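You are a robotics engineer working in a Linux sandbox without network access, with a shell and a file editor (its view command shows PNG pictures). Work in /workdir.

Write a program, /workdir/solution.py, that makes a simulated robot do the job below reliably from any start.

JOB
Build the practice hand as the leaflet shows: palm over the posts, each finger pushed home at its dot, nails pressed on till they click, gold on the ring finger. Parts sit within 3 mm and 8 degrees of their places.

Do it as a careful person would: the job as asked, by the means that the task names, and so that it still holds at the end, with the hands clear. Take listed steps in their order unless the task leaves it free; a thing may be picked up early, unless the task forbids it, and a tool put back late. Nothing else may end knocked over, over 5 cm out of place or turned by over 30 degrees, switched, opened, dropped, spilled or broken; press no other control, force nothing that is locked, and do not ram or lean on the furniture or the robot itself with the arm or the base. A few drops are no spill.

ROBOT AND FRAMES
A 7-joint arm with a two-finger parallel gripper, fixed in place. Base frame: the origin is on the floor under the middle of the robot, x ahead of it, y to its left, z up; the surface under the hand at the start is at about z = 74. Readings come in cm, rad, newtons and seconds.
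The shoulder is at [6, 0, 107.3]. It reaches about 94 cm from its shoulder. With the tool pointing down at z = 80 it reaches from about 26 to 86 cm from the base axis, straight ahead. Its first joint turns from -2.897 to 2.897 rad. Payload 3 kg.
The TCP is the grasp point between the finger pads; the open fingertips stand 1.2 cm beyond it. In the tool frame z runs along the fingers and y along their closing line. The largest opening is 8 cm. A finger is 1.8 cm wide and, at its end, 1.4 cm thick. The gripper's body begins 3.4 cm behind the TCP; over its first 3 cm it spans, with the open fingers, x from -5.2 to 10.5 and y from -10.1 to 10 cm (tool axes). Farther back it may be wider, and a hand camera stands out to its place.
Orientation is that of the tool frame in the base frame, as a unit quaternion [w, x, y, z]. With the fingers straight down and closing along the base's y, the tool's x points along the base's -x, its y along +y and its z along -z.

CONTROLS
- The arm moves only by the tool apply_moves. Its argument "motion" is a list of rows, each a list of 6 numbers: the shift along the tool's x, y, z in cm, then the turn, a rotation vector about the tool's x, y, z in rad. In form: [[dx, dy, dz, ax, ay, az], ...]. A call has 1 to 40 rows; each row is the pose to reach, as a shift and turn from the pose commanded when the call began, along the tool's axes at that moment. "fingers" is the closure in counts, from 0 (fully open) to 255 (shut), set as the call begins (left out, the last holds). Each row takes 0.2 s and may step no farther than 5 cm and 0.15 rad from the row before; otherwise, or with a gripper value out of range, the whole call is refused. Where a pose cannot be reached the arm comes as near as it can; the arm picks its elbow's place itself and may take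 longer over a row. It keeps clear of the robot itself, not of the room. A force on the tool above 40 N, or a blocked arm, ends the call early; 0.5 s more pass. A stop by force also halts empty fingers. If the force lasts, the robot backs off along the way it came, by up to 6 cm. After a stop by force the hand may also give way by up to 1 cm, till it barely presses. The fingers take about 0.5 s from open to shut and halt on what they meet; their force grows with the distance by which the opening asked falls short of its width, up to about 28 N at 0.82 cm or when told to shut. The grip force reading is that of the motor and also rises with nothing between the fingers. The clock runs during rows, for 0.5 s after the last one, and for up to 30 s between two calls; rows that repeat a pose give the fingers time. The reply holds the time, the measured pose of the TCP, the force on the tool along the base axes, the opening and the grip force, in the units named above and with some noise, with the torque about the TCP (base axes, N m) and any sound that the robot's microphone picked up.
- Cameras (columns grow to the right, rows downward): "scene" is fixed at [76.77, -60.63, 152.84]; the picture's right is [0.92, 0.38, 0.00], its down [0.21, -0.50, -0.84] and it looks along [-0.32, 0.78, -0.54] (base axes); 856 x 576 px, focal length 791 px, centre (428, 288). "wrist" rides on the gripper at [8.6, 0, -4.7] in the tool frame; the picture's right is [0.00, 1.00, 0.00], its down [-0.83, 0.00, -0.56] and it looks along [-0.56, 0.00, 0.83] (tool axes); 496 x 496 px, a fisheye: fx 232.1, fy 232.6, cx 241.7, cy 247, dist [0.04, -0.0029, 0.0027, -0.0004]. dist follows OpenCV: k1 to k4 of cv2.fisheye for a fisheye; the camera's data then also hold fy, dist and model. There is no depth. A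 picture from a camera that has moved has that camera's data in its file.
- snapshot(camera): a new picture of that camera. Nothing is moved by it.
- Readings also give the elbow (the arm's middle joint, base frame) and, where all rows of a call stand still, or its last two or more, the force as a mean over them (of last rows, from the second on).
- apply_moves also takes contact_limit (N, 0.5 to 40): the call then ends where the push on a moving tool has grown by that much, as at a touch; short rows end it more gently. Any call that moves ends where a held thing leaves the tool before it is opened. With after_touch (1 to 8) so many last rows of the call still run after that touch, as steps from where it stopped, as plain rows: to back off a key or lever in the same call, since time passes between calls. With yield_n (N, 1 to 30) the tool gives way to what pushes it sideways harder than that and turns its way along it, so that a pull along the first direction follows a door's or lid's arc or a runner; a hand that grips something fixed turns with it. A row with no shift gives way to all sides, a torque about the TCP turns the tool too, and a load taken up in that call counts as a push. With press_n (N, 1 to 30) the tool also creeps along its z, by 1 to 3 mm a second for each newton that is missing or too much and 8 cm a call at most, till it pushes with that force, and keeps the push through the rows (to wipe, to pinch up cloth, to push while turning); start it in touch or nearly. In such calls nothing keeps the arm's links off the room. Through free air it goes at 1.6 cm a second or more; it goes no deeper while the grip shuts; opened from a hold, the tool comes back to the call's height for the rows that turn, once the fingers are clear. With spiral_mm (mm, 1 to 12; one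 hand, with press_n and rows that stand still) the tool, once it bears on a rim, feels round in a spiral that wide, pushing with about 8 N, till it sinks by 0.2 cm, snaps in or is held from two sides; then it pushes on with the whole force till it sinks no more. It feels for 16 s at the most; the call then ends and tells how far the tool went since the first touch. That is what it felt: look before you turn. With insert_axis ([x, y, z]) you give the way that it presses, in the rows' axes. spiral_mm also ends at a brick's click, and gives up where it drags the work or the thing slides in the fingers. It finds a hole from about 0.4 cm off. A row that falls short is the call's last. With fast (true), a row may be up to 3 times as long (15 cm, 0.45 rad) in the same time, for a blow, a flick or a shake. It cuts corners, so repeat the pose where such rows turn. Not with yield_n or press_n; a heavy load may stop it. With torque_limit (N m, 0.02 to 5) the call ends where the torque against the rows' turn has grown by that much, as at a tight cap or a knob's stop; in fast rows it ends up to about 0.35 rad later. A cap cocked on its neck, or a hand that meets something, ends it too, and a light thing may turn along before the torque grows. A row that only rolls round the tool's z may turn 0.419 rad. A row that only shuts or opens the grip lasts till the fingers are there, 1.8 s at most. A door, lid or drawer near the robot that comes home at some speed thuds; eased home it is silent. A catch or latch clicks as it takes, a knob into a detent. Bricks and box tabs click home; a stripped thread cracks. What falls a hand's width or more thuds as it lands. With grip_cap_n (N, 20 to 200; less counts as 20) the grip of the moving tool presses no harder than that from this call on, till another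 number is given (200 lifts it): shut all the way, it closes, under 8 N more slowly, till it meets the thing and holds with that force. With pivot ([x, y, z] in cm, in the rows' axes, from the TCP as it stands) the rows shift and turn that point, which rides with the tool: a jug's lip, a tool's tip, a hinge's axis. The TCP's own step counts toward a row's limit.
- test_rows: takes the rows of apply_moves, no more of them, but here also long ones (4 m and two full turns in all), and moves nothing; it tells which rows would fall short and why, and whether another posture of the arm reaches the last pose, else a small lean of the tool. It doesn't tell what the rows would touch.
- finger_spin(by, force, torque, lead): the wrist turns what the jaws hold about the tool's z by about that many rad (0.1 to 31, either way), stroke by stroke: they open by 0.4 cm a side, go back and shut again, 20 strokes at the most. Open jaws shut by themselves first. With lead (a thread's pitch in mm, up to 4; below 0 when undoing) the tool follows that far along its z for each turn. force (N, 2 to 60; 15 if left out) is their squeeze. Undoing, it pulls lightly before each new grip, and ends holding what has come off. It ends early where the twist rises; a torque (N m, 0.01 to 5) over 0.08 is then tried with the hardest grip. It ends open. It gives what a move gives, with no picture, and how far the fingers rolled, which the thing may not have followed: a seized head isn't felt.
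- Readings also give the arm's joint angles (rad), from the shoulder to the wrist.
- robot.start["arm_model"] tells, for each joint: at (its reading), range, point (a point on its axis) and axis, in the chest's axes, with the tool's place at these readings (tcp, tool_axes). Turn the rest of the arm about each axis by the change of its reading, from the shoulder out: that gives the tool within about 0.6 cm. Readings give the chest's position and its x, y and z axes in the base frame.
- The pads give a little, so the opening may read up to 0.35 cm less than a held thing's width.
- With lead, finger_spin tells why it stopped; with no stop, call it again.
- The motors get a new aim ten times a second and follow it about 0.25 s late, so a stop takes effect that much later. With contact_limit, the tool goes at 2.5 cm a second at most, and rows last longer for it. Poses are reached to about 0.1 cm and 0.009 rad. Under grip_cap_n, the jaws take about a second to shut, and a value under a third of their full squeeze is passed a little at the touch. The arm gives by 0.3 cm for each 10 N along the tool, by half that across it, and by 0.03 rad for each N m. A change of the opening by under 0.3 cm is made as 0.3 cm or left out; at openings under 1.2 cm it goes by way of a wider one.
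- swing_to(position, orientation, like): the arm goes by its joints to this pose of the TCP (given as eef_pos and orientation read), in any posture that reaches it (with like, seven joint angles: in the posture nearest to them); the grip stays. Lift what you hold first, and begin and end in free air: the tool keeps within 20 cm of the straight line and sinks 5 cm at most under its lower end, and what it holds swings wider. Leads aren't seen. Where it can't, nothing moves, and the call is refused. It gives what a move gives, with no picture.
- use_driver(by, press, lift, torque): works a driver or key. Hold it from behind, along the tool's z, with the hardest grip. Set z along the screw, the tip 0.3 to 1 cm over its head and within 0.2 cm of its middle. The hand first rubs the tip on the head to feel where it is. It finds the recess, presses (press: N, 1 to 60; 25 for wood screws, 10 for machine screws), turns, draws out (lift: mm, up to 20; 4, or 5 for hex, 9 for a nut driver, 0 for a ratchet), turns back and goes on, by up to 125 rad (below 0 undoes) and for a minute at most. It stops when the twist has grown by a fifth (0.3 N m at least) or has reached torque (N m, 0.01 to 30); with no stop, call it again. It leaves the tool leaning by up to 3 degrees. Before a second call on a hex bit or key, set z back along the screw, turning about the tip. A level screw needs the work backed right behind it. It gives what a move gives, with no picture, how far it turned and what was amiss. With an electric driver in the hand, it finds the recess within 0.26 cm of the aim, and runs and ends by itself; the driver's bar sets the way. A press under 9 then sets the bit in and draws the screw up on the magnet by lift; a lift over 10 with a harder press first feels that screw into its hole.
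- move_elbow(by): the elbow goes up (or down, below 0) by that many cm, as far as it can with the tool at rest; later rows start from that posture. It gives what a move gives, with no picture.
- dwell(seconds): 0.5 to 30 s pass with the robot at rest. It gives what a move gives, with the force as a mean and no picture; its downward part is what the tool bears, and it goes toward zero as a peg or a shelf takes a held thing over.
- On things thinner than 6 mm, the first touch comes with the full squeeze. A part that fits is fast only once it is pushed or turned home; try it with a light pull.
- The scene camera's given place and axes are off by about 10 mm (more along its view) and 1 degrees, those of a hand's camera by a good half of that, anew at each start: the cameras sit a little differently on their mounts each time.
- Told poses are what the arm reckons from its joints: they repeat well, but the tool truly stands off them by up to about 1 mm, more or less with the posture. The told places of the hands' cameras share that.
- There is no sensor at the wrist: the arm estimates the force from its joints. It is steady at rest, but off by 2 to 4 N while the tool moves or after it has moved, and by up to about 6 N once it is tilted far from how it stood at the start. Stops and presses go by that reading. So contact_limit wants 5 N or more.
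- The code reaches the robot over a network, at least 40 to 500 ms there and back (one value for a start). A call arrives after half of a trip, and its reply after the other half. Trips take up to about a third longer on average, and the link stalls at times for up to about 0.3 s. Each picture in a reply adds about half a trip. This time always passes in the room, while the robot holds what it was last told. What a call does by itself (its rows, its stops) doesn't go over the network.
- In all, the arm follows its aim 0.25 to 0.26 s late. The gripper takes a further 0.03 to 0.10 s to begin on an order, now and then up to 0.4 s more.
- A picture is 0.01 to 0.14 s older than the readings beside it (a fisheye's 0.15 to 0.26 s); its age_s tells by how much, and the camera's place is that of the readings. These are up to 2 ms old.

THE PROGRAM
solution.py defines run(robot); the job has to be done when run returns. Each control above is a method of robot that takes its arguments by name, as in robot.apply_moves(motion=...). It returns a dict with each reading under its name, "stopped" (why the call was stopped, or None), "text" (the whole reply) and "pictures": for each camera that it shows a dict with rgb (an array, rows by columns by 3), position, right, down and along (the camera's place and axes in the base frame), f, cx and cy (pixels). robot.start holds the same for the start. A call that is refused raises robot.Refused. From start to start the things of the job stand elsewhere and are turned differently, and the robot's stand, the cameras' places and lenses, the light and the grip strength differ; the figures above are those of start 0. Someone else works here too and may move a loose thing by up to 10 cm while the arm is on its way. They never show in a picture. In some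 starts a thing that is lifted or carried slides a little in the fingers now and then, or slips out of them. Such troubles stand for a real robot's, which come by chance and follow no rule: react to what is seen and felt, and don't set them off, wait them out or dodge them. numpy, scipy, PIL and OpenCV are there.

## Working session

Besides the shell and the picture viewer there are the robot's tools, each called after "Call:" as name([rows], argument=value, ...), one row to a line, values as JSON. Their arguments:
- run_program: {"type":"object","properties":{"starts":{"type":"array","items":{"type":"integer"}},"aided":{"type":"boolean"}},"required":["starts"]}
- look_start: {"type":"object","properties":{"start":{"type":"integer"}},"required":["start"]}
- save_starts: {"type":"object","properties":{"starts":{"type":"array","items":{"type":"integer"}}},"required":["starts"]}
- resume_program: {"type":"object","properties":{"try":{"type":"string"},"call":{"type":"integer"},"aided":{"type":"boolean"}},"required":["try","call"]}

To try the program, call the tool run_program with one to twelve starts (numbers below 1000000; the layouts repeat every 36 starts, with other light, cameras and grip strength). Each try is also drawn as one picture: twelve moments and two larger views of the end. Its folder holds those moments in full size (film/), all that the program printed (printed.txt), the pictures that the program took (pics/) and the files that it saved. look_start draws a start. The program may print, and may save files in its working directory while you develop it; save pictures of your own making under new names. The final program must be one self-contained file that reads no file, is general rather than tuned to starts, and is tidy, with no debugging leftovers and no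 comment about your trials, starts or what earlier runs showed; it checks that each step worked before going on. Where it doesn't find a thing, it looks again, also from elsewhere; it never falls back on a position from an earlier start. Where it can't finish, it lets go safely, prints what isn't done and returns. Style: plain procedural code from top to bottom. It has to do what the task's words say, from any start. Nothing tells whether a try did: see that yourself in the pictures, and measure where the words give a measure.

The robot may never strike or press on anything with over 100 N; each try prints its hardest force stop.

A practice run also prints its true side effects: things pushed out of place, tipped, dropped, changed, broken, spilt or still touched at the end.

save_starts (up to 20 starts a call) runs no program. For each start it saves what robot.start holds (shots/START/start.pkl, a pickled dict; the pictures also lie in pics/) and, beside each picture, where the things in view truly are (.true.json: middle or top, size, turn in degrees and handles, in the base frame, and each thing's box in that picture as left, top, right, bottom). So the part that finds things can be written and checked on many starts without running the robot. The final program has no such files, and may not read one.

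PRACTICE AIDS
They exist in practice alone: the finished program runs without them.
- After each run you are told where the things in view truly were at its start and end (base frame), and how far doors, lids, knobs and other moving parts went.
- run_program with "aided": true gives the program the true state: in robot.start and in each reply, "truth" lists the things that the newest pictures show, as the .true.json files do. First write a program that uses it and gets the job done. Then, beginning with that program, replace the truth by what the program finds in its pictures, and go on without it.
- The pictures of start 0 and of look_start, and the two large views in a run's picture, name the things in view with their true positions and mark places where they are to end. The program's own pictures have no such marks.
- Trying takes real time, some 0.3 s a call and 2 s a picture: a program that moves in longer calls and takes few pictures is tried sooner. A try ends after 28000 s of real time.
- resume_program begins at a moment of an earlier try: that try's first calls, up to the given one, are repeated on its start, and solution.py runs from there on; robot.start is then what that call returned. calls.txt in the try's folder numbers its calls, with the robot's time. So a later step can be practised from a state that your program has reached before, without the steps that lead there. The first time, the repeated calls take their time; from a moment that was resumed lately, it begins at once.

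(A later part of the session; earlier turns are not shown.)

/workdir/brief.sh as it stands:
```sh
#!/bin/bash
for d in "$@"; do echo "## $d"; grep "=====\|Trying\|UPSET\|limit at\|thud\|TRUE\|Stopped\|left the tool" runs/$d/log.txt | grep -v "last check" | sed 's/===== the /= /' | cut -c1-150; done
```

Call:
run_program(starts=[70,72,73,92,97,101,82,87])

```text
start 70: the program ran to its end; ended at 1037 s after 579 calls; force stops 0; side effects: none; picture: runs/045_start70/film.png
truly, at the start (base frame, cm): practice stand middle [35.6, 49.2, 76.2], turned -49.0 degrees; practice palm middle [54.3, 35.0, 75.9], turned 117.0 degrees; practice ring finger middle [10.8, 78.1, 75.4], turned -32.0 degrees; practice thumb middle [14.5, 75.4, 75.4], turned -39.0 degrees; practice middle finger middle [17.9, 73.0, 75.4], turned -35.0 degrees; practice little finger middle [21.3, 70.6, 75.4], turned -30.0 degrees; practice index finger middle [27.8, 70.3, 75.4], turned 156.0 degrees; practice nail middle [53.6, 20.1, 76.0], turned -51.0 degrees; practice nail middle [56.4, 22.3, 76.0], turned -51.0 degrees; practice nail middle [59.2, 24.6, 76.0], turned -51.0 degrees; practice nail middle [62.0, 26.8, 76.0], turned -51.0 degrees; practice nail middle [64.9, 29.1, 76.0], turned -51.0 degrees
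truly, at the end (base frame, cm): practice stand middle [35.7, 49.2, 76.2], turned -49.0 degrees; practice palm middle [38.3, 51.5, 76.7], turned -48.0 degrees; practice ring finger middle [29.0, 47.1, 76.1], turned -56.0 degrees; practice thumb middle [40.0, 44.5, 76.1], turned 12.0 degrees; practice middle finger middle [30.6, 44.3, 76.1], turned -41.0 degrees; practice little finger middle [28.7, 50.6, 76.1], turned -71.0 degrees; practice index finger middle [33.7, 43.0, 76.1], turned -26.0 degrees; practice nail middle [40.5, 42.2, 76.6], turned 11.0 degrees; practice nail middle [32.3, 40.1, 76.6], turned -26.0 degrees; practice nail middle [28.1, 41.4, 76.6], turned -41.0 degrees; practice nail middle [26.1, 45.2, 76.6], turned -59.0 degrees; practice nail middle [26.1, 49.7, 76.6], turned -72.0 degrees; practice hand leaflet middle [56.6, 70.3, 87.3], turned -50.0 degrees; finger board middle [17.9, 73.0, 74.3], turned -35.0 degrees; palm board middle [55.2, 30.5, 75.0], turned -51.0 degrees
The hand is built.
calls 579 pics 131 sim 1036.5 real 2615

start 72: the program ran to its end; ended at 957 s after 519 calls; force stops 0; side effects: none; picture: runs/045_start72/film.png
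truly, at the start (base frame, cm): practice stand middle [35.7, 43.9, 76.2], turned -52.0 degrees; practice palm middle [51.4, 21.8, 75.9], turned 162.0 degrees; practice ring finger middle [11.5, 71.2, 75.4], turned -40.0 degrees; practice thumb middle [14.9, 68.1, 75.4], turned -47.0 degrees; practice middle finger middle [17.9, 65.3, 75.4], turned -43.0 degrees; practice little finger middle [21.0, 62.5, 75.4], turned -38.0 degrees; practice index finger middle [24.4, 59.4, 75.4], turned -45.0 degrees; practice nail middle [56.8, 10.0, 76.0], turned -32.0 degrees; practice nail middle [58.7, 13.1, 76.0], turned -32.0 degrees; practice nail middle [60.6, 16.1, 76.0], turned -32.0 degrees; practice nail middle [62.6, 19.2, 76.0], turned -32.0 degrees; practice nail middle [64.5, 22.2, 76.0], turned -32.0 degrees; finger board middle [17.9, 65.3, 74.3], turned -43.0 degrees
truly, at the end (base frame, cm): practice stand middle [35.7, 44.0, 76.2], turned -52.0 degrees; practice palm middle [38.4, 46.0, 76.7], turned -52.0 degrees; practice ring finger middle [28.8, 42.3, 76.1], turned -60.0 degrees; practice thumb middle [39.6, 39.0, 76.1], turned 6.0 degrees; practice middle finger middle [30.4, 39.4, 76.1], turned -44.0 degrees; practice little finger middle [28.8, 45.8, 76.1], turned -75.0 degrees; practice index finger middle [33.3, 37.9, 76.1], turned -28.0 degrees; practice nail middle [39.9, 36.6, 76.6], turned 7.0 degrees; practice nail middle [31.8, 35.0, 76.6], turned -31.0 degrees; practice nail middle [27.7, 36.6, 76.6], turned -45.0 degrees; practice nail middle [25.8, 40.6, 76.6], turned -60.0 degrees; practice nail middle [26.2, 45.1, 76.6], turned -75.0 degrees; practice hand leaflet middle [53.3, 67.6, 87.3], turned -37.0 degrees; finger board middle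 [17.9, 65.3, 74.3], turned -43.0 degrees; palm board middle [54.8, 20.4, 75.0], turned -32.0 degrees
The hand is built.
calls 519 pics 122 sim 956.7 real 2339

start 73: the program ran to its end; ended at 1874 s after 941 calls; force stops 1, the hardest at 94 N; side effects: none; picture: runs/045_start73/film.png
truly, at the start (base frame, cm): practice stand middle [53.2, 45.1, 76.2], turned -53.0 degrees; practice palm middle [75.6, 27.8, 75.9], turned -48.0 degrees; practice ring finger middle [24.9, 69.7, 75.4], turned -31.0 degrees; practice thumb middle [28.7, 67.1, 75.4], turned -38.0 degrees; practice middle finger middle [32.2, 64.8, 75.4], turned -34.0 degrees; practice little finger middle [35.6, 62.5, 75.4], turned -29.0 degrees; practice index finger middle [41.7, 61.6, 75.4], turned -16.0 degrees; practice nail middle [76.6, 15.2, 76.0], turned -48.0 degrees; practice nail middle [79.3, 17.6, 76.0], turned -48.0 degrees; practice nail middle [81.9, 20.0, 76.0], turned -48.0 degrees; practice nail middle [84.6, 22.5, 76.0], turned -48.0 degrees; practice nail middle [87.3, 24.9, 76.0], turned -48.0 degrees; palm board middle [77.5, 25.7, 75.0], turned -48.0 degrees
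truly, at the end (base frame, cm): practice stand middle [53.3, 45.2, 76.2], turned -54.0 degrees; practice palm middle [56.1, 47.2, 76.7], turned -53.0 degrees; practice ring finger middle [46.5, 43.8, 76.1], turned -61.0 degrees; practice thumb middle [57.2, 40.1, 76.1], turned 5.0 degrees; practice middle finger middle [47.8, 40.7, 76.1], turned -46.0 degrees; practice little finger middle [46.4, 47.2, 76.1], turned -76.0 degrees; practice index finger middle [50.8, 39.2, 76.1], turned -31.0 degrees; practice nail middle [57.4, 37.7, 76.6], turned 8.0 degrees; practice nail middle [49.1, 36.4, 76.6], turned -32.0 degrees; practice nail middle [45.1, 38.1, 76.6], turned -47.0 degrees; practice nail middle [43.4, 42.1, 76.6], turned -64.0 degrees; practice nail middle [43.8, 46.5, 76.6], turned -76.0 degrees; practice hand leaflet middle [67.2, 71.8, 87.3], turned -49.0 degrees; finger board middle [32.2, 64.8, 74.3], turned -34.0 degrees; palm board middle [77.5, 25.8, 75.0], turned -47.0 degrees
The hand is built.
calls 941 pics 195 sim 1873.4 real 4810

start 92: the program ran to its end; ended at 1055 s after 550 calls; force stops 0; side effects: none; picture: runs/045_start92/film.png
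truly, at the start (base frame, cm): practice stand middle [34.4, 51.9, 76.2], turned -48.0 degrees; practice palm middle [51.3, 35.3, 75.9], turned -51.0 degrees; practice ring finger middle [9.9, 84.5, 75.4], turned -46.0 degrees; practice thumb middle [13.0, 81.0, 75.4], turned -53.0 degrees; practice middle finger middle [15.7, 77.9, 75.4], turned -49.0 degrees; practice little finger middle [18.4, 74.8, 75.4], turned -44.0 degrees; practice index finger middle [23.6, 70.4, 75.4], turned 166.0 degrees; practice nail middle [51.4, 22.7, 76.0], turned -51.0 degrees; practice nail middle [54.2, 24.9, 76.0], turned -51.0 degrees; practice nail middle [57.0, 27.2, 76.0], turned -51.0 degrees; practice nail middle [59.8, 29.4, 76.0], turned -51.0 degrees; practice nail middle [62.7, 31.6, 76.0], turned -51.0 degrees; palm board middle [53.0, 33.1, 75.0], turned -51.0 degrees
truly, at the end (base frame, cm): practice stand middle [34.4, 52.0, 76.2], turned -48.0 degrees; practice palm middle [37.0, 54.2, 76.7], turned -47.0 degrees; practice ring finger middle [27.7, 49.8, 76.1], turned -55.0 degrees; practice thumb middle [38.8, 47.3, 76.1], turned 11.0 degrees; practice middle finger middle [29.5, 46.9, 76.1], turned -40.0 degrees; practice little finger middle [27.4, 53.2, 76.1], turned -71.0 degrees; practice index finger middle [32.6, 45.7, 76.1], turned -24.0 degrees; practice nail middle [39.2, 45.0, 76.6], turned 12.0 degrees; practice nail middle [31.3, 42.7, 76.6], turned -24.0 degrees; practice nail middle [27.1, 44.0, 76.6], turned -41.0 degrees; practice nail middle [24.9, 47.8, 76.6], turned -55.0 degrees; practice nail middle [24.8, 52.3, 76.6], turned -73.0 degrees; practice hand leaflet middle [54.3, 70.1, 87.3], turned -43.0 degrees; palm board middle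 [53.0, 33.1, 75.0], turned -51.0 degrees; finger board middle [15.6, 78.0, 74.3], turned -49.0 degrees
The hand is built.
calls 550 pics 134 sim 1055.0 real 2640

start 97: the program ran to its end; ended at 993 s after 558 calls; force stops 0; side effects: none; picture: runs/045_start97/film.png
truly, at the start (base frame, cm): practice stand middle [54.7, 45.2, 76.2], turned -52.0 degrees; practice palm middle [75.8, 29.0, 75.9], turned -38.0 degrees; practice ring finger middle [30.5, 74.4, 75.4], turned -25.0 degrees; practice thumb middle [34.5, 72.2, 75.4], turned -32.0 degrees; practice middle finger middle [38.2, 70.2, 75.4], turned -28.0 degrees; practice little finger middle [41.8, 68.3, 75.4], turned -23.0 degrees; practice index finger middle [45.8, 65.2, 75.4], turned -4.0 degrees; practice nail middle [78.9, 16.8, 76.0], turned -38.0 degrees; practice nail middle [81.1, 19.7, 76.0], turned -38.0 degrees; practice nail middle [83.3, 22.5, 76.0], turned -38.0 degrees; practice nail middle [85.6, 25.4, 76.0], turned -38.0 degrees; practice nail middle [87.8, 28.2, 76.0], turned -38.0 degrees
truly, at the end (base frame, cm): practice stand middle [54.7, 45.2, 76.2], turned -52.0 degrees; practice palm middle [57.5, 47.3, 76.7], turned -51.0 degrees; practice ring finger middle [47.9, 43.5, 76.1], turned -59.0 degrees; practice thumb middle [58.8, 40.3, 76.1], turned 9.0 degrees; practice middle finger middle [49.4, 40.5, 76.1], turned -44.0 degrees; practice little finger middle [47.8, 46.9, 76.1], turned -74.0 degrees; practice index finger middle [52.4, 39.1, 76.1], turned -29.0 degrees; practice nail middle [59.2, 38.0, 76.6], turned 9.0 degrees; practice nail middle [50.8, 36.2, 76.6], turned -31.0 degrees; practice nail middle [46.8, 37.8, 76.6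], turned -46.0 degrees; practice nail middle [44.9, 41.8, 76.6], turned -60.0 degrees; practice nail middle [45.2, 46.2, 76.6], turned -76.0 degrees; practice hand leaflet middle [76.8, 64.7, 87.3], turned -39.0 degrees; finger board middle [38.2, 70.2, 74.3], turned -28.0 degrees; palm board middle [78.1, 27.5, 75.0], turned -37.0 degrees
The hand is built.
calls 558 pics 134 sim 992.8 real 2474

start 101: the program ran to its end; ended at 1857 s after 851 calls; force stops 0; side effects: none; picture: runs/045_start101/film.png
truly, at the start (base frame, cm): practice stand middle [58.0, 48.9, 76.2], turned -38.0 degrees; practice palm middle [76.2, 31.9, 75.9], turned -49.0 degrees; practice ring finger middle [30.1, 75.4, 75.4], turned -54.0 degrees; practice thumb middle [32.6, 71.5, 75.4], turned -61.0 degrees; practice middle finger middle [34.8, 68.0, 75.4], turned -57.0 degrees; practice little finger middle [37.1, 64.6, 75.4], turned -52.0 degrees; practice index finger middle [39.5, 60.7, 75.4], turned -59.0 degrees; practice nail middle [76.9, 19.3, 76.0], turned -49.0 degrees; practice nail middle [79.6, 21.7, 76.0], turned -49.0 degrees; practice nail middle [82.3, 24.1, 76.0], turned -49.0 degrees; practice nail middle [85.0, 26.4, 76.0], turned -49.0 degrees; practice nail middle [87.8, 28.8, 76.0], turned -49.0 degrees
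truly, at the end (base frame, cm): practice stand middle [58.0, 49.0, 76.2], turned -38.0 degrees; practice palm middle [60.2, 51.7, 76.7], turned -38.0 degrees; practice ring finger middle [51.8, 45.7, 76.1], turned -45.0 degrees; practice thumb middle [63.0, 45.1, 76.1], turned 20.0 degrees; practice middle finger middle [54.0, 43.2, 76.1], turned -30.0 degrees; practice little finger middle [50.9, 48.9, 76.1], turned -58.0 degrees; practice index finger middle [57.2, 42.5, 76.1], turned -14.0 degrees; practice nail middle [63.8, 42.8, 76.6], turned 19.0 degrees; practice nail middle [56.4, 39.4, 76.6], turned -17.0 degrees; practice nail middle [52.1, 39.9, 76.6], turned -31.0 degrees; practice nail middle [49.3, 43.3, 76.6], turned -48.0 degrees; practice nail middle [88.0, 31.2, 75.0], turned -176.0 degrees; palm board middle [79.3, 31.2, 75.0], turned -48.0 degrees; practice hand leaflet middle [80.4, 66.6, 87.3], turned -47.0 degrees
Stopped because the red nail 4 cannot be reached. Not done: the nail of the little finger, the last check of the thumb finger, the last check of the index finger, the last check of the middle finger, the last check of the ring finger, the last check of the little finger.
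calls 851 pics 245 sim 1857.2 real 4164

start 82: the program ran to its end; ended at 1033 s after 517 calls; force stops 0; side effects: none; picture: runs/045_start82/film.png
truly, at the start (base frame, cm): practice stand middle [40.3, 43.1, 76.2], turned -46.0 degrees; practice palm middle [57.4, 27.7, 75.9], turned -43.0 degrees; practice ring finger middle [14.6, 73.5, 75.4], turned -43.0 degrees; practice thumb middle [17.8, 70.2, 75.4], turned -50.0 degrees; practice middle finger middle [20.7, 67.2, 75.4], turned -46.0 degrees; practice little finger middle [23.6, 64.3, 75.4], turned -41.0 degrees; practice index finger middle [26.8, 61.0, 75.4], turned -48.0 degrees; practice nail middle [59.4, 15.2, 76.0], turned -43.0 degrees; practice nail middle [61.9, 17.9, 76.0], turned -43.0 degrees; practice nail middle [64.3, 20.5, 76.0], turned -43.0 degrees; practice nail middle [66.8, 23.1, 76.0], turned -43.0 degrees; practice nail middle [69.2, 25.8, 76.0], turned -43.0 degrees; finger board middle [20.7, 67.2, 74.3], turned -46.0 degrees
truly, at the end (base frame, cm): practice stand middle [40.3, 43.2, 76.2], turned -46.0 degrees; practice palm middle [42.8, 45.6, 76.7], turned -46.0 degrees; practice ring finger middle [33.7, 40.8, 76.1], turned -54.0 degrees; practice thumb middle [44.9, 38.7, 76.1], turned 15.0 degrees; practice middle finger middle [35.6, 38.0, 76.1], turned -38.0 degrees; practice little finger middle [33.2, 44.2, 76.1], turned -69.0 degrees; practice index finger middle [38.7, 36.9, 76.1], turned -23.0 degrees; practice nail middle [45.5, 36.4, 76.6], turned 13.0 degrees; practice nail middle [37.4, 33.9, 76.6], turned -24.0 degrees; practice nail middle [33.3, 35.0, 76.6], turned -39.0 degrees; practice nail middle [30.9, 38.8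, 76.6], turned -54.0 degrees; practice nail middle [30.7, 43.2, 76.6], turned -70.0 degrees; practice hand leaflet middle [59.5, 66.9, 87.3], turned -53.0 degrees; palm board middle [59.4, 25.8, 75.0], turned -43.0 degrees; finger board middle [20.7, 67.2, 74.3], turned -46.0 degrees
The hand is built.
calls 517 pics 125 sim 1033.0 real 2514

start 87: the program ran to its end; ended at 1020 s after 564 calls; force stops 0; side effects: none; picture: runs/045_start87/film.png
truly, at the start (base frame, cm): practice stand middle [39.7, 43.4, 76.2], turned -40.0 degrees; practice palm middle [59.6, 26.5, 75.9], turned -47.0 degrees; practice ring finger middle [12.9, 76.8, 75.4], turned -67.0 degrees; practice thumb middle [14.4, 72.5, 75.4], turned -74.0 degrees; practice middle finger middle [15.9, 68.5, 75.4], turned -70.0 degrees; practice little finger middle [17.2, 64.7, 75.4], turned -65.0 degrees; practice index finger middle [29.1, 57.7, 74.8], turned 131.0 degrees; practice nail middle [60.7, 14.0, 76.0], turned -47.0 degrees; practice nail middle [63.3, 16.5, 76.0], turned -47.0 degrees; practice nail middle [66.0, 18.9, 76.0], turned -47.0 degrees; practice nail middle [68.6, 21.4, 76.0], turned -47.0 degrees; practice nail middle [71.2, 23.9, 76.0], turned -47.0 degrees; finger board middle [15.8, 68.5, 74.3], turned -70.0 degrees
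truly, at the end (base frame, cm): practice stand middle [39.7, 43.4, 76.2], turned -40.0 degrees; practice palm middle [41.9, 46.0, 76.7], turned -41.0 degrees; practice ring finger middle [33.3, 40.5, 76.1], turned -48.0 degrees; practice thumb middle [44.4, 39.3, 76.1], turned 17.0 degrees; practice middle finger middle [35.3, 37.9, 76.1], turned -34.0 degrees; practice little finger middle [32.3, 43.9, 76.1], turned -65.0 degrees; practice index finger middle [38.5, 37.0, 76.1], turned -17.0 degrees; practice nail middle [45.1, 37.0, 76.6], turned 17.0 degrees; practice nail middle [37.5, 33.9, 76.6], turned -21.0 degrees; practice nail middle [33.2, 34.7, 76.6], turned -31.0 degrees; practice nail middle [30.7, 38.2, 76.6], turned -50.0 degrees; practice nail middle [29.9, 42.7, 76.6], turned -65.0 degrees; practice hand leaflet middle [57.6, 63.5, 87.3], turned -45.0 degrees; palm board middle [61.4, 24.6, 75.0], turned -47.0 degrees; finger board middle [15.8, 68.5, 74.3], turned -70.0 degrees
The hand is built.
calls 564 pics 138 sim 1019.7 real 2575
```

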